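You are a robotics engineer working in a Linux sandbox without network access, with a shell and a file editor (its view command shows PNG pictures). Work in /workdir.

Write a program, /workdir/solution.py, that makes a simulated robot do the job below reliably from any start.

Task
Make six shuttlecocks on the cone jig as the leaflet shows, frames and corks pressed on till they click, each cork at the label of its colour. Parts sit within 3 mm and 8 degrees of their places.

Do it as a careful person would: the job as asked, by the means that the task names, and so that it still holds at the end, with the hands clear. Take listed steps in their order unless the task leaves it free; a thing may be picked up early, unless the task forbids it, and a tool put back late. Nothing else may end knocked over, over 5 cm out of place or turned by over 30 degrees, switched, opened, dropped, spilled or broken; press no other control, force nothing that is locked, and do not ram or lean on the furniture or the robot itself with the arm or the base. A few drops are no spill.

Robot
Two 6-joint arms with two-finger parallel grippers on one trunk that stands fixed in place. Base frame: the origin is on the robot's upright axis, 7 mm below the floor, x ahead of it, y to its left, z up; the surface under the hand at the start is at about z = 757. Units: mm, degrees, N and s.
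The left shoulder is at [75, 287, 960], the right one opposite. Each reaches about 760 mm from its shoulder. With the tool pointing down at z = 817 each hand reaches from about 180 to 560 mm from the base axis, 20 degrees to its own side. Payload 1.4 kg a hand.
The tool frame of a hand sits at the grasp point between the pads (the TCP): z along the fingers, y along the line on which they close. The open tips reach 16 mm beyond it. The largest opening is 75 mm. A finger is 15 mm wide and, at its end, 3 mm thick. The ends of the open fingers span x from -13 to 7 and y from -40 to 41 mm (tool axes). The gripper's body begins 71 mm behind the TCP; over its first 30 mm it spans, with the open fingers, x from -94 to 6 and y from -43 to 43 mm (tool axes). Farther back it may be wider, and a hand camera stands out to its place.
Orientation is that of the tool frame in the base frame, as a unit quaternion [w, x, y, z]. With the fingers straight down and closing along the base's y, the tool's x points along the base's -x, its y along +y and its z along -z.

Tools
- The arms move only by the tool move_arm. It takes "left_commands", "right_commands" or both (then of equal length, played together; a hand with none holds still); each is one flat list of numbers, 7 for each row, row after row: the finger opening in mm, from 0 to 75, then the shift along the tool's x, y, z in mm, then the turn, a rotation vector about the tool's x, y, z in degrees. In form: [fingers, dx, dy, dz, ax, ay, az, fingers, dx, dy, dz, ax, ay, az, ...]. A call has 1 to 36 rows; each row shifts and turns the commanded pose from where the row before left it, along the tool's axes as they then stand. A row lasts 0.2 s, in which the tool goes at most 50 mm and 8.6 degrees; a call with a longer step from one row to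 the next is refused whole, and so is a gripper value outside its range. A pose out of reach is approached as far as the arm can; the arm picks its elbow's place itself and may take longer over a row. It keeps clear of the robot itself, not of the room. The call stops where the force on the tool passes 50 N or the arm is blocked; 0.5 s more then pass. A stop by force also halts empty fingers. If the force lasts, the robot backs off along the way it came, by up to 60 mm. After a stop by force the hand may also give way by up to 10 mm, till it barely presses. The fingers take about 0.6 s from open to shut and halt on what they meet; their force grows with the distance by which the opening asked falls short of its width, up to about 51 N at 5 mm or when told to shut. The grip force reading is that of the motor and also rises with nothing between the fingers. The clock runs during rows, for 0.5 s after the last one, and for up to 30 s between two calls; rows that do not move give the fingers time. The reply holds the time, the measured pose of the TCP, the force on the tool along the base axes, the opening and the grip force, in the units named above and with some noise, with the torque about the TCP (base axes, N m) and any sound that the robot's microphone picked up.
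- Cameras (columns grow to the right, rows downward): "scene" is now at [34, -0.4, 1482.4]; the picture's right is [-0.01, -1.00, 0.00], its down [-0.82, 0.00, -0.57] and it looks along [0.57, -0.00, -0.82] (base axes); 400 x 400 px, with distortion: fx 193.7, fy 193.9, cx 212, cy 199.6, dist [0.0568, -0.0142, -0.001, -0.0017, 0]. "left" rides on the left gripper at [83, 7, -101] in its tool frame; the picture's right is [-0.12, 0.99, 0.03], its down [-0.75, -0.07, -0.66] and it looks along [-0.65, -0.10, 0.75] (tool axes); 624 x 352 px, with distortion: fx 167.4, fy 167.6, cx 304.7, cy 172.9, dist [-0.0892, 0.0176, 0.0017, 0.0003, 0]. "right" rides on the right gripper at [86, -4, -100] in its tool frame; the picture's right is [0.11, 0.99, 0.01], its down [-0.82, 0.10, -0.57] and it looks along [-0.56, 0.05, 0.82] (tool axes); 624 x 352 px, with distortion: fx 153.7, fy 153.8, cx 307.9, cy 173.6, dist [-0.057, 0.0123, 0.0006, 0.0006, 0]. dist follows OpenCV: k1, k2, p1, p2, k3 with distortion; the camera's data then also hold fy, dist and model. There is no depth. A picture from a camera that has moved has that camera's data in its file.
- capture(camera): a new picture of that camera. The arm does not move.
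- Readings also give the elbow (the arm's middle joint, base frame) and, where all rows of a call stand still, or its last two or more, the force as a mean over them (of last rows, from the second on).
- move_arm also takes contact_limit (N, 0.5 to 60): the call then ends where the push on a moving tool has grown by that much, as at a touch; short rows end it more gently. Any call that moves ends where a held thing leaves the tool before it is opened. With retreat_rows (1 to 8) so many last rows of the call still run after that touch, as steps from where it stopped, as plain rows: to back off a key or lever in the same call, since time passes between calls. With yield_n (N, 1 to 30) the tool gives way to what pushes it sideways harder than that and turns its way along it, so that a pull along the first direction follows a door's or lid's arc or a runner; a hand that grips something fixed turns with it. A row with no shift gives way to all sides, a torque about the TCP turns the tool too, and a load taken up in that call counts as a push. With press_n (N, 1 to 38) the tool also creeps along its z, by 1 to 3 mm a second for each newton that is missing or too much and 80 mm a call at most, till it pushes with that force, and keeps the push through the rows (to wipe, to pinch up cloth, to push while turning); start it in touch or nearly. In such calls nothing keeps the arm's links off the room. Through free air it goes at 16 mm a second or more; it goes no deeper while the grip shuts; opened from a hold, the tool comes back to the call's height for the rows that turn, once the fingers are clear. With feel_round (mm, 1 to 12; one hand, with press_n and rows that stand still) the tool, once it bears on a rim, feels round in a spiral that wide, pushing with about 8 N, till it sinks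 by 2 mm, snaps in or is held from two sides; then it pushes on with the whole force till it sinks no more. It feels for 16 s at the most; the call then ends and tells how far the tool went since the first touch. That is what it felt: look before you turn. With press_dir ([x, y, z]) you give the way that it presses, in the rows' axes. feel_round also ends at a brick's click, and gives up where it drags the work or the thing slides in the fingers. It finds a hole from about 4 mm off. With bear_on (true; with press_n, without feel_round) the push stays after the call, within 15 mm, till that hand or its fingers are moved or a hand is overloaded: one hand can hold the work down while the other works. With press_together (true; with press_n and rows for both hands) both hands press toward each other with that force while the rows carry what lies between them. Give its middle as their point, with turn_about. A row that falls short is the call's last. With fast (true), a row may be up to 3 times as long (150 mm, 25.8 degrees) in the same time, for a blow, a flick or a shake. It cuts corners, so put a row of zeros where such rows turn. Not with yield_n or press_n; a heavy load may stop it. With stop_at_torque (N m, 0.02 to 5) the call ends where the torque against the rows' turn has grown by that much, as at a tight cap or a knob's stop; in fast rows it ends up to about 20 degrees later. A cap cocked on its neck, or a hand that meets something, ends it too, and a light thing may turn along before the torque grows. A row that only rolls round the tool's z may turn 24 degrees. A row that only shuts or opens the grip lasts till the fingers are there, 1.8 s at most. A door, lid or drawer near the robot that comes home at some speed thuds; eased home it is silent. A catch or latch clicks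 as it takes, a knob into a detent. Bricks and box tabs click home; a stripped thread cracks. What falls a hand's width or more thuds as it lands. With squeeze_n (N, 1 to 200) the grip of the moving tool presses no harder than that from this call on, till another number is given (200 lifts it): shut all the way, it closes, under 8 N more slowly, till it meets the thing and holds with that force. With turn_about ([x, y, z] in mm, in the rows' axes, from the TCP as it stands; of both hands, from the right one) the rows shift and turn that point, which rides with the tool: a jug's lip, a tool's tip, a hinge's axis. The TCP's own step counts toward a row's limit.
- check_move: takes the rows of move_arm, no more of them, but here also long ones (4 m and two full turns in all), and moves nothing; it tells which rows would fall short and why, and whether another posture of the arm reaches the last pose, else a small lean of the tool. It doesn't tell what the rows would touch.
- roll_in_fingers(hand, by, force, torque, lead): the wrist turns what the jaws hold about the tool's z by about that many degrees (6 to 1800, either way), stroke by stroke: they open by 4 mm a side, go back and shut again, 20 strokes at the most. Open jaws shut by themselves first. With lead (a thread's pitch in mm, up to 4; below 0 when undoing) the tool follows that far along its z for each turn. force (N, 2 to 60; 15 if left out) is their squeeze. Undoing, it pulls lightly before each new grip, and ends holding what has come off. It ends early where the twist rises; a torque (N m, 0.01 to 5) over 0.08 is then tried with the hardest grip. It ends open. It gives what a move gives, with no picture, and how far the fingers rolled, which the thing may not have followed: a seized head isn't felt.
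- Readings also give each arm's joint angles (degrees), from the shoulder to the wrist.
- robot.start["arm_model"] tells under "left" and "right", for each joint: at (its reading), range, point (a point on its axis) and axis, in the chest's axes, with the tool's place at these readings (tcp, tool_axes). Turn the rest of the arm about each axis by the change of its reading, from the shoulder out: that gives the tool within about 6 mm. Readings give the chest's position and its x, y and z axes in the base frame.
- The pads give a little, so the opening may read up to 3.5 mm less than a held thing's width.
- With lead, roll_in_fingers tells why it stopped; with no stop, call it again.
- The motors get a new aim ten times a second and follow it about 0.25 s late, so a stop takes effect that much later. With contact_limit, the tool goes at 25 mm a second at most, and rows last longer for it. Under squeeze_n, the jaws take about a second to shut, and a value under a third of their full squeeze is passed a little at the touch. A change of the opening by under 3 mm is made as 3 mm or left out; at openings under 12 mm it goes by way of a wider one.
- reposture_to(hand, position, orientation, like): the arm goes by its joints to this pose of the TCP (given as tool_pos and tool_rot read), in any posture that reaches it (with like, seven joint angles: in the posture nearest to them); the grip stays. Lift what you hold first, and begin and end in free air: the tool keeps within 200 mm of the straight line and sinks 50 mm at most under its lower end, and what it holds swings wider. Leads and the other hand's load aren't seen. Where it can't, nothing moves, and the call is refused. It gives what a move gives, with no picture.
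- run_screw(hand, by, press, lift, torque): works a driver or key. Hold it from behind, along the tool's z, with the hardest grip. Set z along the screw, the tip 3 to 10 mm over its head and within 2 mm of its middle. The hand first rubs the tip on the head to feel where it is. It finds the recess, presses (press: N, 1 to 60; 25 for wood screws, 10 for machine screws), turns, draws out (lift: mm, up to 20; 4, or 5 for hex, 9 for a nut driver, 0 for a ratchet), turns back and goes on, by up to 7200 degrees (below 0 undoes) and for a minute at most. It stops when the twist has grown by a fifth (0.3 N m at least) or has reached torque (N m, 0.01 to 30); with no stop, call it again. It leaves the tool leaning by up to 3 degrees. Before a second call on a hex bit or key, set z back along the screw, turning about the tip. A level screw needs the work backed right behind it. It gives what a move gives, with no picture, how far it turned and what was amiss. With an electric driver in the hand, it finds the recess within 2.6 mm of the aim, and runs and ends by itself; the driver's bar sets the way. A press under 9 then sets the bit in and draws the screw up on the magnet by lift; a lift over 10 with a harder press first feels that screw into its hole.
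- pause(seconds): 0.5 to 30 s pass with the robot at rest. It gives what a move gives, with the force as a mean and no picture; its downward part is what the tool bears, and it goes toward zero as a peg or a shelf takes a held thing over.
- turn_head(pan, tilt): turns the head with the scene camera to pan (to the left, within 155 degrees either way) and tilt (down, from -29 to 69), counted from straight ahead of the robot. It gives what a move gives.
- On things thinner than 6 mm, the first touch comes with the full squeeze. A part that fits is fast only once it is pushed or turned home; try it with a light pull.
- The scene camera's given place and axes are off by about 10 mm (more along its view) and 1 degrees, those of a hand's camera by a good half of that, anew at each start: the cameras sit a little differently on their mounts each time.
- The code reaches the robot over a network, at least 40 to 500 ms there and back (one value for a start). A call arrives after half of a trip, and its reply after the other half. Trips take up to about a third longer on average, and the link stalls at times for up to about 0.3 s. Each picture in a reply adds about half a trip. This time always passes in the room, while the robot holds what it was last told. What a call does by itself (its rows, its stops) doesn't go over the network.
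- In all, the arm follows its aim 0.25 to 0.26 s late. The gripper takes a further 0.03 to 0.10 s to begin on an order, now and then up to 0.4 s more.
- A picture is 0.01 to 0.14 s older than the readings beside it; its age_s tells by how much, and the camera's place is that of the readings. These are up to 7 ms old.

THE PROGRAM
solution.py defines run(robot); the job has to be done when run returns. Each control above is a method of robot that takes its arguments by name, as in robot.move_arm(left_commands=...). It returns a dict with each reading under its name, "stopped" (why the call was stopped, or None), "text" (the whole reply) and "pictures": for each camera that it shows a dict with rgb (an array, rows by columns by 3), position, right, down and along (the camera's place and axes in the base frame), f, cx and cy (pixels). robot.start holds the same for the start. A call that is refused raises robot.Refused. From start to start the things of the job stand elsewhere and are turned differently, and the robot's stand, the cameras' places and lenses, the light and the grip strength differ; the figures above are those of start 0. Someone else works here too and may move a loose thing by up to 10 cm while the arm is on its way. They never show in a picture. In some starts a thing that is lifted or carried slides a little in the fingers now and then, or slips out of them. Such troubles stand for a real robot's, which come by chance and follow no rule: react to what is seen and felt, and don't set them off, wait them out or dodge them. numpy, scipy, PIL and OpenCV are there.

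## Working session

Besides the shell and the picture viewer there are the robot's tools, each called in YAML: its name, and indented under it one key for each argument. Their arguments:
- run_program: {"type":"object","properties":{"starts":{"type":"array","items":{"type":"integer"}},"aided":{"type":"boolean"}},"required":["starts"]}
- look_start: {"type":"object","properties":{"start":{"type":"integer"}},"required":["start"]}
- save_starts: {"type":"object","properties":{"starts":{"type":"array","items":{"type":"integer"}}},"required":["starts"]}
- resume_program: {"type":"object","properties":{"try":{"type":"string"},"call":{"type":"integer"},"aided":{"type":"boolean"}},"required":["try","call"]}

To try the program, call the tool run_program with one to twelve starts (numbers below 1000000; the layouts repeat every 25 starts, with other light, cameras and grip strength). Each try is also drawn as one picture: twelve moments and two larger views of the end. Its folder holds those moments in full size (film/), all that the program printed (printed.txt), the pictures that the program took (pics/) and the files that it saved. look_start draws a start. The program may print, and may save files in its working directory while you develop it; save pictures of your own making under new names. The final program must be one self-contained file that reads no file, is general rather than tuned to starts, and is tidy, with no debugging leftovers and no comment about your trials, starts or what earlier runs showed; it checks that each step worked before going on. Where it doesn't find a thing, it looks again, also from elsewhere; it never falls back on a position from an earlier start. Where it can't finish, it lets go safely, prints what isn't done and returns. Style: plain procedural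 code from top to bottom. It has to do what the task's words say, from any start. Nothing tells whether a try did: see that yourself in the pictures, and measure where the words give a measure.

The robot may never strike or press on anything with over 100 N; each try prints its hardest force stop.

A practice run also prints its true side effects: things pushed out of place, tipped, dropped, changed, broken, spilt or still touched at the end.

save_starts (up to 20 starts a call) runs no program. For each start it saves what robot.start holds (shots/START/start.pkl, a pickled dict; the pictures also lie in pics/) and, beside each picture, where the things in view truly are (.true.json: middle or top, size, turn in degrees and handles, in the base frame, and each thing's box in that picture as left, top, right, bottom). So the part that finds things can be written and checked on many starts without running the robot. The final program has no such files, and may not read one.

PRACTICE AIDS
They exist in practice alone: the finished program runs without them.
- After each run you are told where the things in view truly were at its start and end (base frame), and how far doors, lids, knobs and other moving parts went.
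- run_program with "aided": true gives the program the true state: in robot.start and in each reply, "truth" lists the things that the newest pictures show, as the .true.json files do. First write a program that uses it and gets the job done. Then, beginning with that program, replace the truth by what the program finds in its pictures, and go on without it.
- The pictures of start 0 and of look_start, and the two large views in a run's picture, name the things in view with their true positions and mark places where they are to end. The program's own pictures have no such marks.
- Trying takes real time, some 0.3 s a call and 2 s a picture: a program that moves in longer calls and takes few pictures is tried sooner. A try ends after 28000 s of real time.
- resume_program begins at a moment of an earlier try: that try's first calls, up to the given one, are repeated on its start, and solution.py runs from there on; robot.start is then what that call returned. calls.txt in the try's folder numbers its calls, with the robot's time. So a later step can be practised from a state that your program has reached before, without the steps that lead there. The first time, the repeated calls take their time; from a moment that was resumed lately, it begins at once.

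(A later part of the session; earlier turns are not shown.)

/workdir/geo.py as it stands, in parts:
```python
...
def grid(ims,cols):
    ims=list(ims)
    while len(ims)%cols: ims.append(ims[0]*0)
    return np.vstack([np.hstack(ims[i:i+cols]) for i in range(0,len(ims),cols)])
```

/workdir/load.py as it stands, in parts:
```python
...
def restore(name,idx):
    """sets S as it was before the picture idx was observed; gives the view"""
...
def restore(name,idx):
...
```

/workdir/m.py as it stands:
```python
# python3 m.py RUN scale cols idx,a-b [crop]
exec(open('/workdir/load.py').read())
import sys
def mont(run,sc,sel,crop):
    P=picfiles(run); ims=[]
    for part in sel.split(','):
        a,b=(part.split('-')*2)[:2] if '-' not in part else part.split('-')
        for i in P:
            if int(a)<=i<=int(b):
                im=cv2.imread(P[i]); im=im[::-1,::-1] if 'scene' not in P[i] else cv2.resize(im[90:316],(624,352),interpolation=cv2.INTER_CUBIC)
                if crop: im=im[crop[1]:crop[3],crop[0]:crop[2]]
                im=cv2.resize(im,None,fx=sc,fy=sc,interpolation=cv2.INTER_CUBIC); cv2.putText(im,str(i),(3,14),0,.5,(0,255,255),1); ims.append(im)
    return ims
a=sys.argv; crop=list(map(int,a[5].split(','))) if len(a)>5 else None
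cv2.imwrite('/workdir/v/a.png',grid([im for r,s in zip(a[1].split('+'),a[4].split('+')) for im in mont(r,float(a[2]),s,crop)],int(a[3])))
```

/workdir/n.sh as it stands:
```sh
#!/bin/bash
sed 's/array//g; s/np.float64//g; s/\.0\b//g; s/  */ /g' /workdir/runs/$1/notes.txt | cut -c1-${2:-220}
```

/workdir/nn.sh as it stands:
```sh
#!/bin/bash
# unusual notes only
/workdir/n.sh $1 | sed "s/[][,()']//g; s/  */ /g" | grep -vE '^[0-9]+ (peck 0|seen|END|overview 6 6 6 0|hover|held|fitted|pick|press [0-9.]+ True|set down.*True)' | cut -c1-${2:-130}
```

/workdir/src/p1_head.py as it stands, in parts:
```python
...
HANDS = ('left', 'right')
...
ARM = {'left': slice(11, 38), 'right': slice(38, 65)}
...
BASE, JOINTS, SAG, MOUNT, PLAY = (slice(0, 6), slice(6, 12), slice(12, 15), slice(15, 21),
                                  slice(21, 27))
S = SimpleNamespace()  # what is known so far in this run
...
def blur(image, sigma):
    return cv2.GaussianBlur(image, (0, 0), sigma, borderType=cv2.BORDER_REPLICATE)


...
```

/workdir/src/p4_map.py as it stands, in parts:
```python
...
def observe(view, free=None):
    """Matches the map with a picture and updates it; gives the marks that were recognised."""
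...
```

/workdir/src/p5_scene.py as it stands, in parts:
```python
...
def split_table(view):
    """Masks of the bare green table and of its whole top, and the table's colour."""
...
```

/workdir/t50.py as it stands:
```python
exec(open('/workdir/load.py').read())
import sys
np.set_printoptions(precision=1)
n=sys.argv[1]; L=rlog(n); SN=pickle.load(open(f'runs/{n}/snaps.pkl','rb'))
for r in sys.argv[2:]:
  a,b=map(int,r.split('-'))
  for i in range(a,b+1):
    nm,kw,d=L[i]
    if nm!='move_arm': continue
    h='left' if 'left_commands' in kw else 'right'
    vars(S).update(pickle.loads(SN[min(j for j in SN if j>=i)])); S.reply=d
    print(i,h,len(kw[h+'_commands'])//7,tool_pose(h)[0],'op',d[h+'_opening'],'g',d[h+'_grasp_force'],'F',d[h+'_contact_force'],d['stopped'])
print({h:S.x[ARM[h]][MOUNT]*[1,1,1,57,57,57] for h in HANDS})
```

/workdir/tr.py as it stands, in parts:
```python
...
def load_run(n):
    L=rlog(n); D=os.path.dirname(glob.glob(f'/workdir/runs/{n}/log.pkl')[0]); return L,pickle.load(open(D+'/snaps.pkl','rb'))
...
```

run_program:
  starts: [125,126,127,129,130,131,132,133,141,145,146,147]
  aided: true

```text
start 125: the program ran to its end; ended at 1228 s after 545 calls; force stops 0; side effects: none; picture: runs/023_start125/film.png
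truly, at the start (base frame, mm): feather crown middle [332.0, -172.0, 777.0], turned 72.0 degrees; feather crown middle [730.0, 280.0, 777.0], turned 27.0 degrees; feather crown middle [388.0, 275.0, 777.0], turned 166.0 degrees; feather crown middle [337.0, -264.0, 777.0], turned -21.0 degrees; feather crown middle [598.0, 70.0, 777.0], turned 123.0 degrees; feather crown middle [528.0, 377.0, 777.0], turned 80.0 degrees; nylon frame middle [524.0, 220.0, 777.0], turned 136.0 degrees; green-striped cork middle [415.0, -333.0, 768.0], turned -113.0 degrees; nylon frame middle [248.0, -191.0, 777.0], turned 53.0 degrees; green-striped cork middle [466.0, -246.0, 768.0], turned -54.0 degrees; nylon frame middle [324.0, -89.0, 777.0], turned 7.0 degrees; blue-striped cork middle [346.0, -336.0, 768.0], turned 29.0 degrees; nylon frame middle [294.0, 161.0, 777.0], turned 49.0 degrees; blue-striped cork middle [571.0, -222.0, 768.0], turned 80.0 degrees; nylon frame middle [602.0, -60.0, 777.0], turned 76.0 degrees; red-striped cork middle [552.0, -459.0, 768.0], turned 119.0 degrees
truly, at the end (base frame, mm): feather crown middle [509.0, -59.0, 791.0], turned 73.0 degrees; feather crown middle [419.0, -58.0, 791.0], turned -11.0 degrees; feather crown middle [510.0, 36.0, 791.0], turned 160.0 degrees; feather crown middle [420.0, 37.0, 791.0], turned 15.0 degrees; feather crown middle [423.0, 133.0, 791.0], turned 119.0 degrees; feather crown middle [511.0, 131.0, 791.0], turned 48.0 degrees; nylon frame middle [511.0, 131.0, 827.0], turned 124.0 degrees; green-striped cork middle [511.0, 131.0, 853.0], turned -16.0 degrees; nylon frame middle [420.0, 37.0, 827.0], turned 86.0 degrees; green-striped cork middle [423.0, 133.0, 853.0], turned -12.0 degrees; nylon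 frame middle [509.0, -59.0, 827.0], turned -3.0 degrees; blue-striped cork middle [420.0, 37.0, 853.0], turned 78.0 degrees; nylon frame middle [423.0, 133.0, 827.0], turned 50.0 degrees; blue-striped cork middle [510.0, 36.0, 853.0], turned 108.0 degrees; nylon frame middle [510.0, 36.0, 827.0], turned 87.0 degrees; red-striped cork middle [509.0, -59.0, 853.0], turned 164.0 degrees

start 126: the program ran to its end; ended at 1195 s after 523 calls; force stops 0; side effects: none; picture: runs/023_start126/film.png
truly, at the start (base frame, mm): feather crown middle [300.0, 345.0, 779.0], turned 119.0 degrees; feather crown middle [477.0, 264.0, 779.0], turned 166.0 degrees; feather crown middle [292.0, 19.0, 779.0], turned 93.0 degrees; feather crown middle [310.0, 159.0, 779.0], turned -140.0 degrees; feather crown middle [642.0, 282.0, 779.0], turned 90.0 degrees; feather crown middle [363.0, -150.0, 779.0], turned -139.0 degrees; nylon frame middle [302.0, -74.0, 779.0], turned 78.0 degrees; green-striped cork middle [475.0, -333.0, 770.0], turned -84.0 degrees; nylon frame middle [304.0, -193.0, 779.0], turned -144.0 degrees; green-striped cork middle [318.0, -309.0, 770.0], turned 26.0 degrees; nylon frame middle [360.0, -249.0, 779.0], turned 80.0 degrees; blue-striped cork middle [413.0, -369.0, 770.0], turned -174.0 degrees; nylon frame middle [594.0, 376.0, 779.0], turned 82.0 degrees; blue-striped cork middle [353.0, -456.0, 770.0], turned -18.0 degrees; nylon frame middle [438.0, -144.0, 779.0], turned 6.0 degrees; red-striped cork middle [540.0, -399.0, 770.0], turned -39.0 degrees
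truly, at the end (base frame, mm): feather crown middle [428.0, 39.0, 794.0], turned 74.0 degrees; feather crown middle [437.0, 137.0, 794.0], turned 148.0 degrees; feather crown middle [513.0, -68.0, 794.0], turned 73.0 degrees; feather crown middle [529.0, 130.0, 794.0], turned -130.0 degrees; feather crown middle [522.0, 32.0, 794.0], turned 62.0 degrees; feather crown middle [420.0, -60.0, 794.0], turned -131.0 degrees; nylon frame middle [529.0, 130.0, 832.0], turned 116.0 degrees; green-striped cork middle [437.0, 137.0, 859.0], turned -30.0 degrees; nylon frame middle [437.0, 137.0, 832.0], turned -102.0 degrees; green-striped cork middle [529.0, 130.0, 859.0], turned 121.0 degrees; nylon frame middle [420.0, -60.0, 832.0], turned 107.0 degrees; blue-striped cork middle [428.0, 39.0, 859.0], turned -120.0 degrees; nylon frame middle [522.0, 32.0, 832.0], turned 48.0 degrees; blue-striped cork middle [522.0, 32.0, 859.0], turned 44.0 degrees; nylon frame middle [428.0, 39.0, 832.0], turned 28.0 degrees; red-striped cork middle [513.0, -68.0, 859.0], turned -1.0 degrees

start 127: the program ran to its end; ended at 1338 s after 623 calls; force stops 0; side effects: none; picture: runs/023_start127/film.png
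truly, at the start (base frame, mm): feather crown middle [445.0, -274.0, 770.0], turned -156.0 degrees; feather crown middle [311.0, 379.0, 770.0], turned -154.0 degrees; feather crown middle [341.0, 180.0, 770.0], turned -154.0 degrees; feather crown middle [468.0, -194.0, 770.0], turned -53.0 degrees; feather crown middle [321.0, 262.0, 770.0], turned 44.0 degrees; feather crown middle [615.0, 395.0, 770.0], turned 119.0 degrees; nylon frame middle [352.0, -186.0, 770.0], turned 24.0 degrees; green-striped cork middle [581.0, -438.0, 761.0], turned -76.0 degrees; nylon frame middle [310.0, -273.0, 770.0], turned -142.0 degrees; green-striped cork middle [315.0, -442.0, 761.0], turned 119.0 degrees; nylon frame middle [491.0, 314.0, 770.0], turned 23.0 degrees; blue-striped cork middle [358.0, -396.0, 761.0], turned 64.0 degrees; nylon frame middle [352.0, 40.0, 770.0], turned -66.0 degrees; blue-striped cork middle [609.0, -318.0, 761.0], turned -101.0 degrees; nylon frame middle [624.0, -164.0, 770.0], turned -118.0 degrees; red-striped cork middle [549.0, -377.0, 761.0], turned 144.0 degrees
truly, at the end (base frame, mm): feather crown middle [569.0, -62.0, 785.0], turned -146.0 degrees; feather crown middle [479.0, 142.0, 785.0], turned 168.0 degrees; feather crown middle [574.0, 139.0, 785.0], turned -146.0 degrees; feather crown middle [474.0, -59.0, 785.0], turned -38.0 degrees; feather crown middle [478.0, 41.0, 785.0], turned 22.0 degrees; feather crown middle [571.0, 39.0, 785.0], turned 80.0 degrees; nylon frame middle [571.0, 39.0, 823.0], turned 53.0 degrees; green-striped cork middle [574.0, 139.0, 851.0], turned 20.0 degrees; nylon frame middle [474.0, -59.0, 823.0], turned -119.0 degrees; green-striped cork middle [479.0, 142.0, 851.0], turned -136.0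 degrees; nylon frame middle [574.0, 139.0, 823.0], turned 2.0 degrees; blue-striped cork middle [571.0, 39.0, 851.0], turned 153.0 degrees; nylon frame middle [479.0, 142.0, 823.0], turned -46.0 degrees; blue-striped cork middle [478.0, 41.0, 851.0], turned -59.0 degrees; nylon frame middle [569.0, -62.0, 823.0], turned -110.0 degrees; red-striped cork middle [474.0, -59.0, 851.0], turned -177.0 degrees

start 129: the program ran to its end; ended at 1213 s after 551 calls; force stops 0; side effects: none; picture: runs/023_start129/film.png
truly, at the start (base frame, mm): feather crown middle [342.0, 232.0, 769.0], turned -137.0 degrees; feather crown middle [434.0, 405.0, 769.0], turned 128.0 degrees; feather crown middle [623.0, -128.0, 769.0], turned -147.0 degrees; feather crown middle [529.0, -233.0, 769.0], turned 124.0 degrees; feather crown middle [500.0, 261.0, 769.0], turned 160.0 degrees; feather crown middle [641.0, 205.0, 769.0], turned 84.0 degrees; nylon frame middle [322.0, -76.0, 769.0], turned -96.0 degrees; green-striped cork middle [417.0, -258.0, 761.0], turned -12.0 degrees; nylon frame middle [303.0, -152.0, 769.0], turned -116.0 degrees; green-striped cork middle [357.0, -312.0, 761.0], turned 9.0 degrees; nylon frame middle [398.0, -93.0, 769.0], turned 178.0 degrees; blue-striped cork middle [593.0, -252.0, 761.0], turned -17.0 degrees; nylon frame middle [448.0, -111.0, 769.0], turned -39.0 degrees; blue-striped cork middle [698.0, -297.0, 761.0], turned -3.0 degrees; nylon frame middle [316.0, 44.0, 769.0], turned -56.0 degrees; red-striped cork middle [528.0, -315.0, 761.0], turned -171.0 degrees
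truly, at the end (base frame, mm): feather crown middle [469.0, 173.0, 782.0], turned -140.0 degrees; feather crown middle [554.0, 170.0, 782.0], turned 98.0 degrees; feather crown middle [547.0, -9.0, 782.0], turned -133.0 degrees; feather crown middle [463.0, -6.0, 782.0], turned 154.0 degrees; feather crown middle [466.0, 84.0, 782.0], turned 150.0 degrees; feather crown middle [551.0, 81.0, 782.0], turned 76.0 degrees; nylon frame middle [551.0, 81.0, 816.0], turned -67.0 degrees; green-striped cork middle [469.0, 173.0, 841.0], turned 61.0 degrees; nylon frame middle [466.0, 84.0, 816.0], turned -82.0 degrees; green-striped cork middle [554.0, 170.0, 841.0], turned 96.0 degrees; nylon frame middle [554.0, 170.0, 816.0], turned -149.0 degrees; blue-striped cork middle [466.0, 84.0, 841.0], turned 20.0 degrees; nylon frame middle [463.0, -6.0, 816.0], turned -29.0 degrees; blue-striped cork middle [551.0, 81.0, 841.0], turned 70.0 degrees; nylon frame middle [469.0, 173.0, 816.0], turned -29.0 degrees; red-striped cork middle [463.0, -6.0, 841.0], turned -133.0 degrees

start 130: the program ran to its end; ended at 1365 s after 612 calls; force stops 0; side effects: none; picture: runs/023_start130/film.png
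truly, at the start (base frame, mm): feather crown middle [367.0, -40.0, 760.0], turned 16.0 degrees; feather crown middle [417.0, 110.0, 760.0], turned -27.0 degrees; feather crown middle [592.0, 178.0, 760.0], turned -2.0 degrees; feather crown middle [508.0, -177.0, 760.0], turned 94.0 degrees; feather crown middle [550.0, 278.0, 760.0], turned 84.0 degrees; feather crown middle [760.0, 312.0, 760.0], turned 137.0 degrees; nylon frame middle [497.0, 337.0, 760.0], turned 165.0 degrees; green-striped cork middle [478.0, -323.0, 752.0], turned -140.0 degrees; nylon frame middle [397.0, -342.0, 760.0], turned 10.0 degrees; green-striped cork middle [360.0, -280.0, 752.0], turned 12.0 degrees; nylon frame middle [433.0, -141.0, 760.0], turned -20.0 degrees; blue-striped cork middle [426.0, -420.0, 752.0], turned -13.0 degrees; nylon frame middle [407.0, -268.0, 760.0], turned -102.0 degrees; blue-striped cork middle [672.0, -420.0, 752.0], turned 64.0 degrees; nylon frame middle [593.0, -227.0, 760.0], turned -34.0 degrees; red-striped cork middle [480.0, -474.0, 752.0], turned -112.0 degrees
truly, at the end (base frame, mm): feather crown middle [525.0, 1.0, 774.0], turned 10.0 degrees; feather crown middle [604.0, -92.0, 774.0], turned -54.0 degrees; feather crown middle [611.0, 85.0, 774.0], turned -11.0 degrees; feather crown middle [520.0, -88.0, 774.0], turned 103.0 degrees; feather crown middle [528.0, 89.0, 774.0], turned 62.0 degrees; feather crown middle [608.0, -3.0, 774.0], turned 84.0 degrees; nylon frame middle [528.0, 89.0, 807.0], turned 137.0 degrees; green-striped cork middle [528.0, 89.0, 832.0], turned -97.0 degrees; nylon frame middle [520.0, -88.0, 807.0], turned 41.0 degrees; green-striped cork middle [611.0, 85.0, 832.0], turned 79.0 degrees; nylon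 frame middle [611.0, 85.0, 807.0], turned 10.0 degrees; blue-striped cork middle [525.0, 1.0, 832.0], turned 37.0 degrees; nylon frame middle [604.0, -92.0, 807.0], turned -85.0 degrees; blue-striped cork middle [608.0, -3.0, 832.0], turned 103.0 degrees; nylon frame middle [608.0, -3.0, 807.0], turned -12.0 degrees; red-striped cork middle [520.0, -88.0, 832.0], turned -65.0 degrees

start 131: the program ran to its end; ended at 1052 s after 509 calls; force stops 0; side effects: none; picture: runs/023_start131/film.png
truly, at the start (base frame, mm): feather crown middle [344.0, -230.0, 764.0], turned -80.0 degrees; feather crown middle [331.0, 277.0, 764.0], turned -169.0 degrees; feather crown middle [408.0, 245.0, 764.0], turned -140.0 degrees; feather crown middle [442.0, 347.0, 764.0], turned 11.0 degrees; feather crown middle [516.0, 305.0, 764.0], turned -144.0 degrees; feather crown middle [471.0, -198.0, 764.0], turned -158.0 degrees; nylon frame middle [275.0, -27.0, 765.0], turned 143.0 degrees; green-striped cork middle [498.0, -313.0, 756.0], turned -125.0 degrees; nylon frame middle [303.0, -133.0, 765.0], turned -94.0 degrees; green-striped cork middle [335.0, -368.0, 756.0], turned 103.0 degrees; nylon frame middle [403.0, -144.0, 765.0], turned -67.0 degrees; blue-striped cork middle [422.0, -317.0, 756.0], turned 162.0 degrees; nylon frame middle [326.0, 103.0, 765.0], turned 160.0 degrees; blue-striped cork middle [634.0, -322.0, 756.0], turned 151.0 degrees; nylon frame middle [553.0, -151.0, 765.0], turned -148.0 degrees; red-striped cork middle [499.0, -491.0, 756.0], turned 43.0 degrees
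truly, at the end (base frame, mm): feather crown middle [524.0, -63.0, 779.0], turned -60.0 degrees; feather crown middle [531.0, 30.0, 779.0], turned 165.0 degrees; feather crown middle [538.0, 122.0, 779.0], turned -152.0 degrees; feather crown middle [451.0, 128.0, 779.0], turned -15.0 degrees; feather crown middle [443.0, 35.0, 779.0], turned -180.0 degrees; feather crown middle [436.0, -57.0, 779.0], turned -143.0 degrees; nylon frame middle [524.0, -63.0, 814.0], turned 118.0 degrees; green-striped cork middle [538.0, 122.0, 840.0], turned -35.0 degrees; nylon frame middle [538.0, 122.0, 814.0], turned -50.0 degrees; green-striped cork middle [451.0, 128.0, 840.0], turned 165.0 degrees; nylon frame middle [436.0, -57.0, 814.0], turned -59.0 degrees; blue-striped cork middle [443.0, 35.0, 840.0], turned -155.0 degrees; nylon frame middle [451.0, 128.0, 814.0], turned 172.0 degrees; blue-striped cork middle [531.0, 30.0, 840.0], turned -171.0 degrees; nylon frame middle [443.0, 35.0, 814.0], turned -123.0 degrees; red-striped cork middle [436.0, -57.0, 840.0], turned 99.0 degrees

start 132: the program ran to its end; ended at 1638 s after 694 calls; force stops 0; side effects: none; picture: runs/023_start132/film.png
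truly, at the start (base frame, mm): feather crown middle [327.0, 18.0, 766.0], turned 135.0 degrees; feather crown middle [321.0, 348.0, 766.0], turned 77.0 degrees; feather crown middle [428.0, 268.0, 766.0], turned -28.0 degrees; feather crown middle [419.0, -196.0, 766.0], turned -16.0 degrees; feather crown middle [624.0, 239.0, 766.0], turned -16.0 degrees; feather crown middle [720.0, 375.0, 766.0], turned -126.0 degrees; nylon frame middle [361.0, -95.0, 766.0], turned -6.0 degrees; green-striped cork middle [299.0, -348.0, 758.0], turned 13.0 degrees; nylon frame middle [311.0, -170.0, 766.0], turned -126.0 degrees; green-striped cork middle [484.0, -401.0, 758.0], turned -143.0 degrees; nylon frame middle [466.0, -149.0, 766.0], turned -4.0 degrees; blue-striped cork middle [402.0, -319.0, 758.0], turned 136.0 degrees; nylon frame middle [536.0, 306.0, 766.0], turned 166.0 degrees; blue-striped cork middle [509.0, -279.0, 758.0], turned -127.0 degrees; nylon frame middle [558.0, -131.0, 766.0], turned -18.0 degrees; red-striped cork middle [352.0, -417.0, 758.0], turned 17.0 degrees
truly, at the end (base frame, mm): feather crown middle [560.0, 147.0, 780.0], turned -159.0 degrees; feather crown middle [472.0, 59.0, 780.0], turned 38.0 degrees; feather crown middle [474.0, 150.0, 780.0], turned 83.0 degrees; feather crown middle [469.0, -32.0, 780.0], turned 20.0 degrees; feather crown middle [558.0, 57.0, 780.0], turned -34.0 degrees; feather crown middle [554.0, -34.0, 780.0], turned 153.0 degrees; nylon frame middle [474.0, 150.0, 814.0], turned 154.0 degrees; green-striped cork middle [474.0, 150.0, 840.0], turned 103.0 degrees; nylon frame middle [560.0, 147.0, 814.0], turned -46.0 degrees; green-striped cork middle [560.0, 147.0, 840.0], turned -53.0 degrees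; nylon frame middle [472.0, 59.0, 814.0], turned 18.0 degrees; blue-striped cork middle [472.0, 59.0, 840.0], turned -180.0 degrees; nylon frame middle [558.0, 57.0, 814.0], turned 143.0 degrees; blue-striped cork middle [558.0, 57.0, 840.0], turned -57.0 degrees; nylon frame middle [554.0, -34.0, 814.0], turned -7.0 degrees; red-striped cork middle [469.0, -32.0, 840.0], turned 72.0 degrees

start 133: the program ran to its end; ended at 3819 s after 1337 calls; force stops 5, the hardest at 247 N; side effects: none; picture: runs/023_start133/film.png
truly, at the start (base frame, mm): feather crown middle [444.0, -273.0, 778.0], turned -176.0 degrees; feather crown middle [405.0, 347.0, 778.0], turned -39.0 degrees; feather crown middle [328.0, 69.0, 778.0], turned 41.0 degrees; feather crown middle [540.0, 309.0, 778.0], turned -31.0 degrees; feather crown middle [647.0, 186.0, 778.0], turned 149.0 degrees; feather crown middle [409.0, 212.0, 778.0], turned -91.0 degrees; nylon frame middle [303.0, -225.0, 778.0], turned -99.0 degrees; green-striped cork middle [283.0, -295.0, 769.0], turned -158.0 degrees; nylon frame middle [368.0, -292.0, 778.0], turned -16.0 degrees; green-striped cork middle [321.0, -545.0, 769.0], turned 9.0 degrees; nylon frame middle [332.0, -168.0, 778.0], turned -102.0 degrees; blue-striped cork middle [380.0, -436.0, 769.0], turned 17.0 degrees; nylon frame middle [334.0, -59.0, 778.0], turned -71.0 degrees; blue-striped cork middle [290.0, -424.0, 769.0], turned -49.0 degrees; nylon frame middle [613.0, -296.0, 778.0], turned -163.0 degrees; red-striped cork middle [418.0, -361.0, 769.0], turned 123.0 degrees
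truly, at the end (base frame, mm): feather crown middle [459.0, -825.0, 778.0], turned 94.0 degrees; feather crown middle [591.0, -779.0, 778.0], turned -164.0 degrees; feather crown middle [502.0, -709.0, 778.0], turned -179.0 degrees; feather crown middle [540.0, 309.0, 778.0], turned -31.0 degrees; feather crown middle [342.0, 78.0, 778.0], turned 128.0 degrees; feather crown middle [616.0, -714.0, 778.0], turned -153.0 degrees; nylon frame middle [455.0, -613.0, 773.0], turned 179.0 degrees; green-striped cork middle [283.0, -295.0, 769.0], turned -158.0 degrees; nylon frame middle [517.0, -602.0, 773.0], turned 123.0 degrees; green-striped cork middle [321.0, -545.0, 769.0], turned 9.0 degrees; nylon frame middle [422.0, -709.0, 773.0], turned 5.0 degrees; blue-striped cork middle [380.0, -436.0, 769.0], turned 17.0 degrees; nylon frame middle [264.0, -37.0, 778.0], turned -56.0 degrees; blue-striped cork middle [290.0, -424.0, 769.0], turned -49.0 degrees; nylon frame middle [501.0, -316.0, 773.0], turned -76.0 degrees; red-striped cork middle [418.0, -361.0, 769.0], turned 123.0 degrees
Not done: the far cone at the green label lacks its frame, cork.
Not done: the far cone at the green label lacks its frame, cork.
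Not done: the far cone at the green label lacks its crown, frame, cork.
Not done: the near cone at the green label lacks its frame, cork.
Not done: the near cone at the green label lacks its frame, cork.
Not done: the near cone at the green label lacks its crown, frame, cork.

start 141: the program ran to its end; ended at 1296 s after 535 calls; force stops 0; side effects: none; picture: runs/023_start141/film.png
truly, at the start (base frame, mm): feather crown middle [596.0, 364.0, 765.0], turned -52.0 degrees; feather crown middle [373.0, 318.0, 765.0], turned -57.0 degrees; feather crown middle [380.0, 12.0, 765.0], turned 149.0 degrees; feather crown middle [396.0, -279.0, 765.0], turned 107.0 degrees; feather crown middle [615.0, 262.0, 765.0], turned 79.0 degrees; feather crown middle [760.0, 268.0, 765.0], turned 128.0 degrees; nylon frame middle [369.0, -117.0, 765.0], turned -78.0 degrees; green-striped cork middle [439.0, -376.0, 756.0], turned -108.0 degrees; nylon frame middle [498.0, 226.0, 765.0], turned 24.0 degrees; green-striped cork middle [326.0, -451.0, 756.0], turned 6.0 degrees; nylon frame middle [565.0, -170.0, 765.0], turned -86.0 degrees; blue-striped cork middle [671.0, -347.0, 756.0], turned 4.0 degrees; nylon frame middle [509.0, -181.0, 765.0], turned -27.0 degrees; blue-striped cork middle [554.0, -466.0, 756.0], turned 159.0 degrees; nylon frame middle [479.0, -264.0, 765.0], turned -73.0 degrees; red-striped cork middle [326.0, -277.0, 756.0], turned -173.0 degrees
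truly, at the end (base frame, mm): feather crown middle [582.0, 13.0, 779.0], turned -88.0 degrees; feather crown middle [501.0, 110.0, 779.0], turned -81.0 degrees; feather crown middle [576.0, -80.0, 779.0], turned 127.0 degrees; feather crown middle [489.0, -74.0, 779.0], turned 131.0 degrees; feather crown middle [588.0, 105.0, 779.0], turned 58.0 degrees; feather crown middle [495.0, 18.0, 779.0], turned 102.0 degrees; nylon frame middle [501.0, 110.0, 814.0], turned -47.0 degrees; green-striped cork middle [588.0, 105.0, 840.0], turned -20.0 degrees; nylon frame middle [588.0, 105.0, 814.0], turned 14.0 degrees; green-striped cork middle [501.0, 110.0, 840.0], turned 77.0 degrees; nylon frame middle [582.0, 13.0, 814.0], turned -70.0 degrees; blue-striped cork middle [582.0, 13.0, 840.0], turned 39.0 degrees; nylon frame middle [495.0, 18.0, 814.0], turned -6.0 degrees; blue-striped cork middle [495.0, 18.0, 840.0], turned -146.0 degrees; nylon frame middle [489.0, -74.0, 814.0], turned -49.0 degrees; red-striped cork middle [576.0, -80.0, 840.0], turned -156.0 degrees

start 145: the program ran to its end; ended at 1310 s after 579 calls; force stops 0; side effects: none; picture: runs/023_start145/film.png
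truly, at the start (base frame, mm): feather crown middle [644.0, 323.0, 764.0], turned 120.0 degrees; feather crown middle [382.0, 142.0, 764.0], turned -77.0 degrees; feather crown middle [369.0, -172.0, 764.0], turned -29.0 degrees; feather crown middle [449.0, -202.0, 764.0], turned -134.0 degrees; feather crown middle [662.0, 216.0, 764.0], turned 33.0 degrees; feather crown middle [495.0, 245.0, 764.0], turned 35.0 degrees; nylon frame middle [376.0, -93.0, 764.0], turned -27.0 degrees; green-striped cork middle [356.0, -318.0, 755.0], turned 92.0 degrees; nylon frame middle [399.0, 41.0, 764.0], turned 152.0 degrees; green-striped cork middle [423.0, -267.0, 755.0], turned 153.0 degrees; nylon frame middle [501.0, -157.0, 764.0], turned 99.0 degrees; blue-striped cork middle [667.0, -300.0, 755.0], turned 47.0 degrees; nylon frame middle [476.0, 394.0, 764.0], turned 75.0 degrees; blue-striped cork middle [366.0, -427.0, 755.0], turned 50.0 degrees; nylon frame middle [581.0, -155.0, 764.0], turned 17.0 degrees; red-striped cork middle [519.0, -461.0, 755.0], turned 152.0 degrees
truly, at the end (base frame, mm): feather crown middle [631.0, 127.0, 779.0], turned 100.0 degrees; feather crown middle [525.0, 39.0, 779.0], turned -79.0 degrees; feather crown middle [514.0, -61.0, 779.0], turned -31.0 degrees; feather crown middle [608.0, -71.0, 779.0], turned -127.0 degrees; feather crown middle [618.0, 28.0, 779.0], turned 16.0 degrees; feather crown middle [536.0, 137.0, 779.0], turned 28.0 degrees; nylon frame middle [525.0, 39.0, 817.0], turned -6.0 degrees; green-striped cork middle [536.0, 137.0, 845.0], turned 166.0 degrees; nylon frame middle [631.0, 127.0, 817.0], turned 174.0 degrees; green-striped cork middle [631.0, 127.0, 845.0], turned -138.0 degrees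; nylon frame middle [618.0, 28.0, 817.0], turned 119.0 degrees; blue-striped cork middle [667.0, -300.0, 755.0], turned 47.0 degrees; nylon frame middle [536.0, 137.0, 817.0], turned 43.0 degrees; blue-striped cork middle [525.0, 39.0, 845.0], turned 109.0 degrees; nylon frame middle [608.0, -71.0, 817.0], turned 25.0 degrees; red-striped cork middle [608.0, -71.0, 845.0], turned -165.0 degrees
Not done: the far cone at the blue label lacks its frame, cork.

start 146: the program ran to its end; ended at 1560 s after 614 calls; force stops 0; side effects: none; picture: runs/023_start146/film.png
truly, at the start (base frame, mm): feather crown middle [387.0, 321.0, 774.0], turned 1.0 degrees; feather crown middle [273.0, 408.0, 774.0], turned 53.0 degrees; feather crown middle [253.0, 13.0, 774.0], turned 167.0 degrees; feather crown middle [568.0, 256.0, 774.0], turned 50.0 degrees; feather crown middle [560.0, -203.0, 774.0], turned 135.0 degrees; feather crown middle [412.0, -241.0, 774.0], turned -74.0 degrees; nylon frame middle [309.0, -166.0, 774.0], turned -70.0 degrees; green-striped cork middle [600.0, -283.0, 765.0], turned -49.0 degrees; nylon frame middle [333.0, -248.0, 774.0], turned -16.0 degrees; green-striped cork middle [391.0, -327.0, 765.0], turned 124.0 degrees; nylon frame middle [369.0, -175.0, 774.0], turned -21.0 degrees; blue-striped cork middle [444.0, -308.0, 765.0], turned 5.0 degrees; nylon frame middle [515.0, 396.0, 774.0], turned 69.0 degrees; blue-striped cork middle [499.0, -368.0, 765.0], turned -127.0 degrees; nylon frame middle [481.0, -166.0, 774.0], turned 41.0 degrees; red-striped cork middle [274.0, -383.0, 765.0], turned -75.0 degrees
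truly, at the end (base frame, mm): feather crown middle [489.0, 37.0, 790.0], turned -31.0 degrees; feather crown middle [273.0, 408.0, 774.0], turned 53.0 degrees; feather crown middle [489.0, -64.0, 790.0], turned 138.0 degrees; feather crown middle [489.0, 139.0, 790.0], turned 39.0 degrees; feather crown middle [393.0, 37.0, 790.0], turned 167.0 degrees; feather crown middle [393.0, -64.0, 790.0], turned -47.0 degrees; nylon frame middle [299.0, -171.0, 774.0], turned -72.0 degrees; green-striped cork middle [489.0, 139.0, 856.0], turned 40.0 degrees; nylon frame middle [393.0, -64.0, 828.0], turned 9.0 degrees; green-striped cork middle [391.0, -327.0, 765.0], turned 124.0 degrees; nylon frame middle [489.0, -64.0, 828.0], turned -16.0 degrees; blue-striped cork middle [393.0, 37.0, 856.0], turned 51.0 degrees; nylon frame middle [489.0, 139.0, 828.0], turned 36.0 degrees; blue-striped cork middle [489.0, 37.0, 856.0], turned -80.0 degrees; nylon frame middle [393.0, 37.0, 828.0], turned 67.0 degrees; red-striped cork middle [393.0, -64.0, 856.0], turned 33.0 degrees
Not done: the near cone at the green label lacks its crown, frame, cork.

start 147: the program ran to its end; ended at 1718 s after 750 calls; force stops 0; side effects: none; picture: runs/023_start147/film.png
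truly, at the start (base frame, mm): feather crown middle [352.0, 278.0, 775.0], turned -99.0 degrees; feather crown middle [358.0, -49.0, 775.0], turned -67.0 degrees; feather crown middle [344.0, -233.0, 775.0], turned 17.0 degrees; feather crown middle [514.0, 369.0, 775.0], turned -10.0 degrees; feather crown middle [342.0, 149.0, 775.0], turned 119.0 degrees; feather crown middle [405.0, -165.0, 775.0], turned -134.0 degrees; nylon frame middle [403.0, 380.0, 775.0], turned 85.0 degrees; green-striped cork middle [494.0, -457.0, 766.0], turned -94.0 degrees; nylon frame middle [508.0, 223.0, 775.0], turned -87.0 degrees; green-striped cork middle [430.0, -347.0, 766.0], turned 10.0 degrees; nylon frame middle [700.0, 265.0, 775.0], turned -63.0 degrees; blue-striped cork middle [404.0, -269.0, 766.0], turned 137.0 degrees; nylon frame middle [493.0, -154.0, 775.0], turned -7.0 degrees; blue-striped cork middle [562.0, -277.0, 766.0], turned 53.0 degrees; nylon frame middle [558.0, -178.0, 775.0], turned 3.0 degrees; red-striped cork middle [647.0, -325.0, 766.0], turned -23.0 degrees
truly, at the end (base frame, mm): feather crown middle [484.0, 135.0, 789.0], turned -111.0 degrees; feather crown middle [578.0, 129.0, 789.0], turned 10.0 degrees; feather crown middle [565.0, -66.0, 789.0], turned 37.0 degrees; feather crown middle [571.0, 31.0, 789.0], turned -12.0 degrees; feather crown middle [478.0, 37.0, 789.0], turned 112.0 degrees; feather crown middle [472.0, -61.0, 789.0], turned -122.0 degrees; nylon frame middle [484.0, 135.0, 827.0], turned 52.0 degrees; green-striped cork middle [484.0, 135.0, 854.0], turned 1.0 degrees; nylon frame middle [578.0, 129.0, 827.0], turned -94.0 degrees; green-striped cork middle [578.0, 129.0, 854.0], turned 97.0 degrees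; nylon frame middle [571.0, 31.0, 827.0], turned -88.0 degrees; blue-striped cork middle [478.0, 37.0, 854.0], turned 169.0 degrees; nylon frame middle [565.0, -66.0, 827.0], turned -1.0 degrees; blue-striped cork middle [571.0, 31.0, 854.0], turned 120.0 degrees; nylon frame middle [472.0, -61.0, 827.0], turned 18.0 degrees; red-striped cork middle [565.0, -66.0, 854.0], turned 3.0 degrees
```

```bash
cd /workdir && ./n.sh 023_start133 | head -12 | cut -c1-100; cat > t57.py <<'E'
exec(open('/workdir/tr.py').read().split("if __name__")[0])
np.set_printoptions(precision=1)
n=sys.argv[1]; L,SN=load_run(n)
for i in sorted(SN)[:int(sys.argv[2])]:
    v=restore(n,i); ag=observe(v); x=S.x
    print(i,v.camera[0],len(ag),'s%.3f'%x[0],x[1:4],np.degrees(x[4]).round(1),x[ARM[v.camera]][MOUNT][:3] if v.camera in HANDS else '',[np.degrees(x[ARM[h]][JOINTS]) for h in HANDS])
E
python3 t57.py 023_start133 15 | sed 's/array//g; s/  */ /g' | sed -n '1,3p;7p;11,15p'; python3 m.py 023_start133 0.52 4 4,7-27
```

```text
[5] overview [6, 4, 14] 0
[26] overview [6, 5, 13] 0
[26] OVERVIEW False [('cork', 5, ([369.5, -71.7]))]
[27] overview [6, 5, 13] 0
[27] INSPECT cork [369.5 -71.7] 5 13
[30] NOT THERE cork [369.5 -71.7]
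[30] OVERVIEW True []
[33] overview [6, 5, 13] 1
[33] INSPECT cork [ 548.7 -125.4] 0 13
[36] NOT THERE cork [ 548.7 -125.3]
[36] OVERVIEW True []
[39] overview [6, 6, 12] 2
4 s 0 s1.000 [750. 0. 0.] 0.0 [([0., 0., 0., 0., 0., 0.]), ([0., 0., 0., 0., 0., 0.])]
5 s 0 s1.120 [ 750. 541.4 -734.9] 79.4 [([0., 0., 0., 0., 0., 0.]), ([0., 0., 0., 0., 0., 0.])]
7 l 5 s1.094 [ 753.7 541.4 -734.9] 79.4 [ 0. 0. -0.] [([ 0.4, -0.2, -0. , 0.2, 1.9, -0. ]), ([0., 0., 0., 0., 0., 0.])]
17 r 7 s1.070 [ 755.5 541.4 -734.9] 79.4 [0. 0. 0.] [([-0.2, 0.5, 0.4, 0.1, 3.8, 2.4]), ([-0.2, 0.1, 0.2, -0.4, 2.2, -2.5])]
26 s 22 s1.062 [ 757. 541.4 -734.9] 79.4 [([-0.1, 0.4, 0.7, 0.2, 3.8, 2.7]), ([-0.3, 0.5, 0.7, 0.3, 1.9, -1.7])]
27 s 24 s1.062 [ 757.1 552.6 -730.3] 76.4 [([-0.1, 0.3, 0.8, 0.2, 3.8, 2.7]), ([-0.3, 0.6, 0.6, 0.3, 1.9, -1.7])]
30 l 7 s1.070 [ 757. 556. -734.8] 76.7 [-2.2 6.7 -1.2] [([-0.6, 0.1, 1.1, -0.7, 4. , 3.5]), ([-0.3, 0.6, 0.4, 0.3, 1.9, -1.5])]
33 s 23 s1.070 [ 757.2 556.1 -735.1] 76.7 [([-0.6, 0.1, 1.2, -0.7, 4. , 3.5]), ([-0.3, 0.6, 0.4, 0.3, 1.9, -1.5])]
36 r 2 s1.070 [ 757.4 556.3 -735. ] 76.7 [1.8 1.2 5.6] [([-0.6, 0. , 1.2, -0.7, 4.1, 3.6]), ([-0.3, 0.6, 0.4, 0.3, 1.9, -1.5])]
```

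View /workdir/v/a.png

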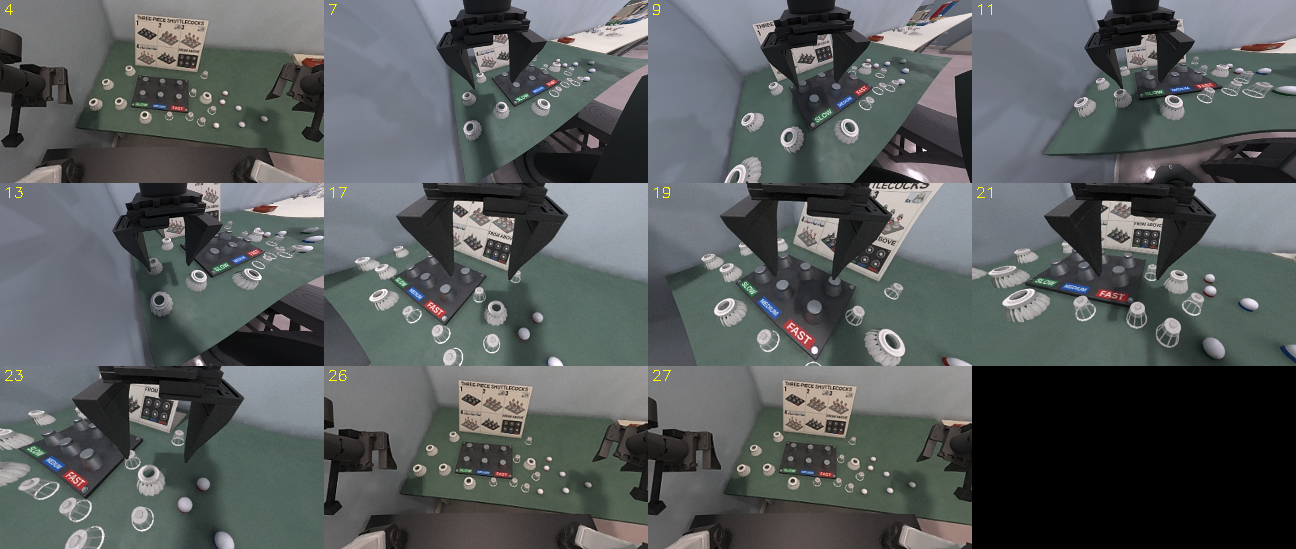

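```bash
cd /workdir && for s in 145 146 147 132 127 130; do echo "== $s"; ./nn.sh 023_start$s 60 | grep -vE 'OVERVIEW True' | sed 's/\.[0-9]*//g' | awk '/INSPECT/{n++; if(n>4)next} {print}' | head -34 | paste -sd';' | sed 's/  */ /g'; done; cat > t58.py <<'E'
exec(open('/workdir/tr.py').read().split("if __name__")[0])
v=restore('023_start133',4); bare,top,colour=split_table(v); print(colour)
dark = top & ~bare & (blur(v.rgb[..., 1], .8) < .8 * colour[1])
ims=[cv2.resize(im[110:290],None,fx=1.6,fy=1.6) for im in (v.rgb[...,::-1].astype(np.uint8),(np.dstack([top*.4,bare*.6,dark])*255).astype(np.uint8))]
cv2.imwrite('v/a.png',grid(ims,2))
E
python3 t58.py
```

```text
== 145
254 SEEN 45 0 2 1 1 1;257 overview 0 3 6 0;330 SEARCH frame;336 overview 0 0 7 0;336 INSPECT cork 692 45 0 7;336 INSPECT cork 371 -423 0 6;340 INSPECT cork 524 -454 0 5;344 INSPECT cork 358 -315 0 4;360 SEARCH frame;366 overview 0 0 6 0;366 SEARCH frame;370 overview 0 0 6 0;452 peck 1 -1 0 1;553 SEARCH frame;559 overview 0 0 1 0;559 SEARCH frame;563 overview 0 0 1 0;563 SEARCH frame;567 overview 0 0 1 0;577 SEEN 45 0 1 2 2 2
== 146
26 INSPECT cork 270 -387 0 1;148 STOP stopped in row 13 left hand: the arm was blocked; t;159 HELD BACK 9 0 4;160 HELD BACK 8 0 4;161 HELD BACK 9 1 3;161 BAD WIDTH 60 False;167 STOP stopped in row 4 left hand: the arm was blocked; th;168 BAD WIDTH 61 False;172 HELD BACK 7 0 5;174 STOP stopped in row 4 left hand: the arm was blocked; th;175 BAD WIDTH 60 False;179 HELD BACK -8 -4 -2;180 HELD BACK 12 1 5;182 HELD BACK 20 3 7;183 BAD WIDTH 62 False;185 SEARCH crown;191 overview 1 6 6 0;191 INSPECT cork 285 -275 0 0;195 INSPECT cork 494 -369 0 0;199 INSPECT frame 306 -166 0 0;203 HELD BACK 11 5 -2;219 HELD BACK 7 4 9;239 HELD BACK 8 5 -1;248 SEARCH crown;254 overview 1 6 6 0;254 SEARCH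 crown;258 overview 1 6 6 0;260 HELD BACK 7 3 9;262 HELD BACK 7 6 7;263 BAD WIDTH 19 False;267 HELD BACK 8 5 -0;269 HELD BACK 9 5 -0;270 BAD WIDTH 19 False;306 HELD BACK 10 6 -7
== 147
5 overview 6 7 6 0;77 NOT THERE crown 524 366 ;80 overview 4 6 6 0;101 HELD BACK -8 -1 -10;102 HELD BACK 19 17 -9;104 HELD BACK 39 11 16;106 HELD BACK 38 11 15;108 HELD BACK 38 10 15 ;112 HELD BACK 24 3 3;114 HELD BACK 23 2 2;116 HELD BACK 23 3 2;118 peck 1 20 11 8;120 HELD BACK 22 2 1;122 HELD BACK 21 3 1;124 HELD BACK 22 3 1;126 peck 2 19 11 8;128 HELD BACK 22 2 2;130 HELD BACK 21 2 1;132 HELD BACK 21 1 1;134 peck 3 17 10 7;136 HELD BACK 20 1 1;138 HELD BACK 19 2 1;140 HELD BACK 20 2 1;142 peck 4 18 10 8;144 HELD BACK 22 2 1;146 HELD BACK 22 2 0;148 HELD BACK 22 3 0;150 peck 5 17 9 8;152 HELD BACK 21 1 2;154 HELD BACK 20 2 1;156 HELD BACK 20 1 1;158 peck 6 17 10 7;160 HELD BACK 21 2 0;162 HELD BACK 21 3 0
== 132
5 overview 7 6 11 0;26 overview 6 6 8 0;26 INSPECT cork 223 -513 0 8;29 NOT THERE cork 223 -513;32 overview 6 6 9 1;32 INSPECT cork 256 -208 0 9;36 NOT THERE cork 256 -208 ;39 overview 6 6 7 1;39 INSPECT cork 259 -143 0 7;42 NOT THERE cork 259 -143;45 overview 7 6 6 2;45 INSPECT crown 722 376 0 7;54 NOT THERE crown 231 -457;57 overview 6 6 9 2;60 NOT THERE cork 262 -71;63 overview 6 6 9 1;66 NOT THERE cork 259 -128;69 overview 7 6 8 1;72 NOT THERE crown 231 -453;75 overview 6 6 8 2;78 NOT THERE cork 259 -135;81 overview 6 7 9 2;83 REACH;84 NOT THERE frame 238 334 ;87 overview 7 6 6 1;90 NOT THERE crown 227 -453 ;93 overview 6 6 8 0;96 NOT THERE cork 259 -132 ;99 overview 6 6 9 1;103 NOT THERE cork 257 -211;106 overview 6 6 9 2;109 NOT THERE cork 227 -515;112 overview 6 6 6 1;147 HELD UNFIT 0 0 0 0 
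== 127
26 overview 6 7 7 0;26 INSPECT cork 320 -440 0 14;30 INSPECT frame 406 464 0 13;34 STOP stopped in row 15 left hand: the arm was blocked; th;35 NOT THERE frame 406 464;269 peck 1 -1 -0 3;474 STOP stopped in row 26 right hand: the held thing left t;474 LOST cork stopped in row 26 right hand: the held thing l;479 overview 0 0 5 0;479 INSPECT cork 319 19 0 5;483 INSPECT cork 328 460 0 4;486 HELD BACK 32 -18 21;487 NOT THERE cork 328 460;490 overview 0 0 4 1;541 peck 1 -0 -0 2
== 130
55 NOT THERE crown 601 171;58 overview 5 6 6 0;95 HELD UNFIT 0 -0 0 1 ;427 peck 1 0 0 5;435 peck 2 1 -0 4;439 peck 3 -2 0 1;577 peck 1 1 0 5;585 peck 2 1 -0 4;593 peck 3 -2 -0 1
[77.7 91.1 77.6]
```

View /workdir/v/a.png

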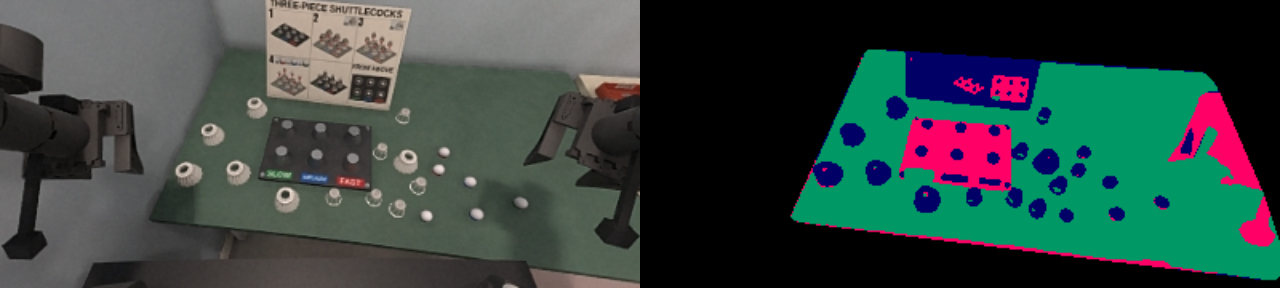

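```bash
cd /workdir && sed -i 's/^print({h:S.x.*$/print("wall",np.polyval(S.wall,[200,400,600]))/; s/,tool_pose(h)\[0\],.op.*$/,tool_pose(h)[0].round(),int(tilt_of(tool_pose(h)[1])),int(yaw_of(tool_pose(h)[1])),"op",int(d[h+"_opening"]),"F",np.round(d[h+"_contact_force"]),"q",np.degrees(read_joints(h,d)).round(),(d["stopped"] or "")[:4])/' t50.py; (python3 t50.py 023_start146 147-150 159-159 167-167; python3 t50.py 023_start147 93-108;  python3 t50.py 023_start127 34-34 486-486) | sed 's/\.\([] ]\)/\1/g; s/  */ /g'; python3 m.py 023_start146+023_start147+023_start127+023_start132+023_start145 0.6 3 149,191+95-96,103,107+26,35+26+248-250
```

```text
147 left 2 [258 322 306] 24 5 op 60 F [ 1 -0 1] q [ 7 -27 107 73 -1 0] 
148 left 23 [276 409 85] 12 -3 op 60 F [ 0 -1 -0] q [ 27 -2 139 29 -6 -29] stop
150 left 17 [275 408 62] 12 -3 op 60 F [ 0 -2 0] q [ 27 2 142 23 -7 -29] 
159 left 15 [282 410 52] 13 -3 op 60 F [-1 -8 3] q [ 27 4 143 18 -6 -29] 
167 left 17 [287 410 74] 15 -4 op 61 F [ 0 -0 -0] q [ 27 0 140 23 -6 -29] stop
wall [445.2 446 446.7]
93 left 15 [605 392 52] 28 8 op 58 F [ 0 -2 1] q [12 53 70 29 -2 3] 
94 left 15 [606 393 49] 28 9 op 58 F [-0 -3 1] q [12 53 70 28 -2 3] 
95 left 15 [603 393 49] 28 8 op 58 F [-4 -5 -0] q [12 53 70 29 -3 3] 
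96 left 3 [603 400 48] 28 10 op 41 F [-2 -1 0] q [12 53 70 29 -2 3] 
97 left 3 [602 400 48] 28 10 op 41 F [-1 -2 1] q [12 53 70 29 -2 3] 
99 left 4 [594 399 59] 25 10 op 41 F [-1 -1 -1] q [12 53 68 34 -2 3] 
100 left 4 [581 398 116] 21 10 op 41 F [-10 -4 -3] q [13 50 58 50 -2 4] 
101 left 15 [585 398 124] 23 11 op 41 F [-1 -3 -2] q [12 50 58 50 -2 4] 
102 left 26 [593 48 97] 27 -25 op 41 F [-10 5 -2] q [-25 64 37 50 -0 4] 
104 left 23 [614 45 90] 34 -24 op 40 F [1 0 2] q [-25 62 46 39 -0 4] 
106 left 19 [613 45 89] 33 -24 op 40 F [-1 0 2] q [-25 62 46 39 -0 4] 
108 left 19 [613 45 89] 33 -24 op 40 F [ 0 -0 2] q [-25 62 46 39 0 4] 
wall [460 451.3 442.7]
34 left 29 [391 413 120] 11 4 op 60 F [ 4 2 -1] q [ 18 22 104 45 -5 -14] stop
486 left 2 [362 437 97] 41 94 op 60 F [ -3 -21 11] q [ 11 14 125 32 42 81] 
wall [437.2 497.7 558.3]
```

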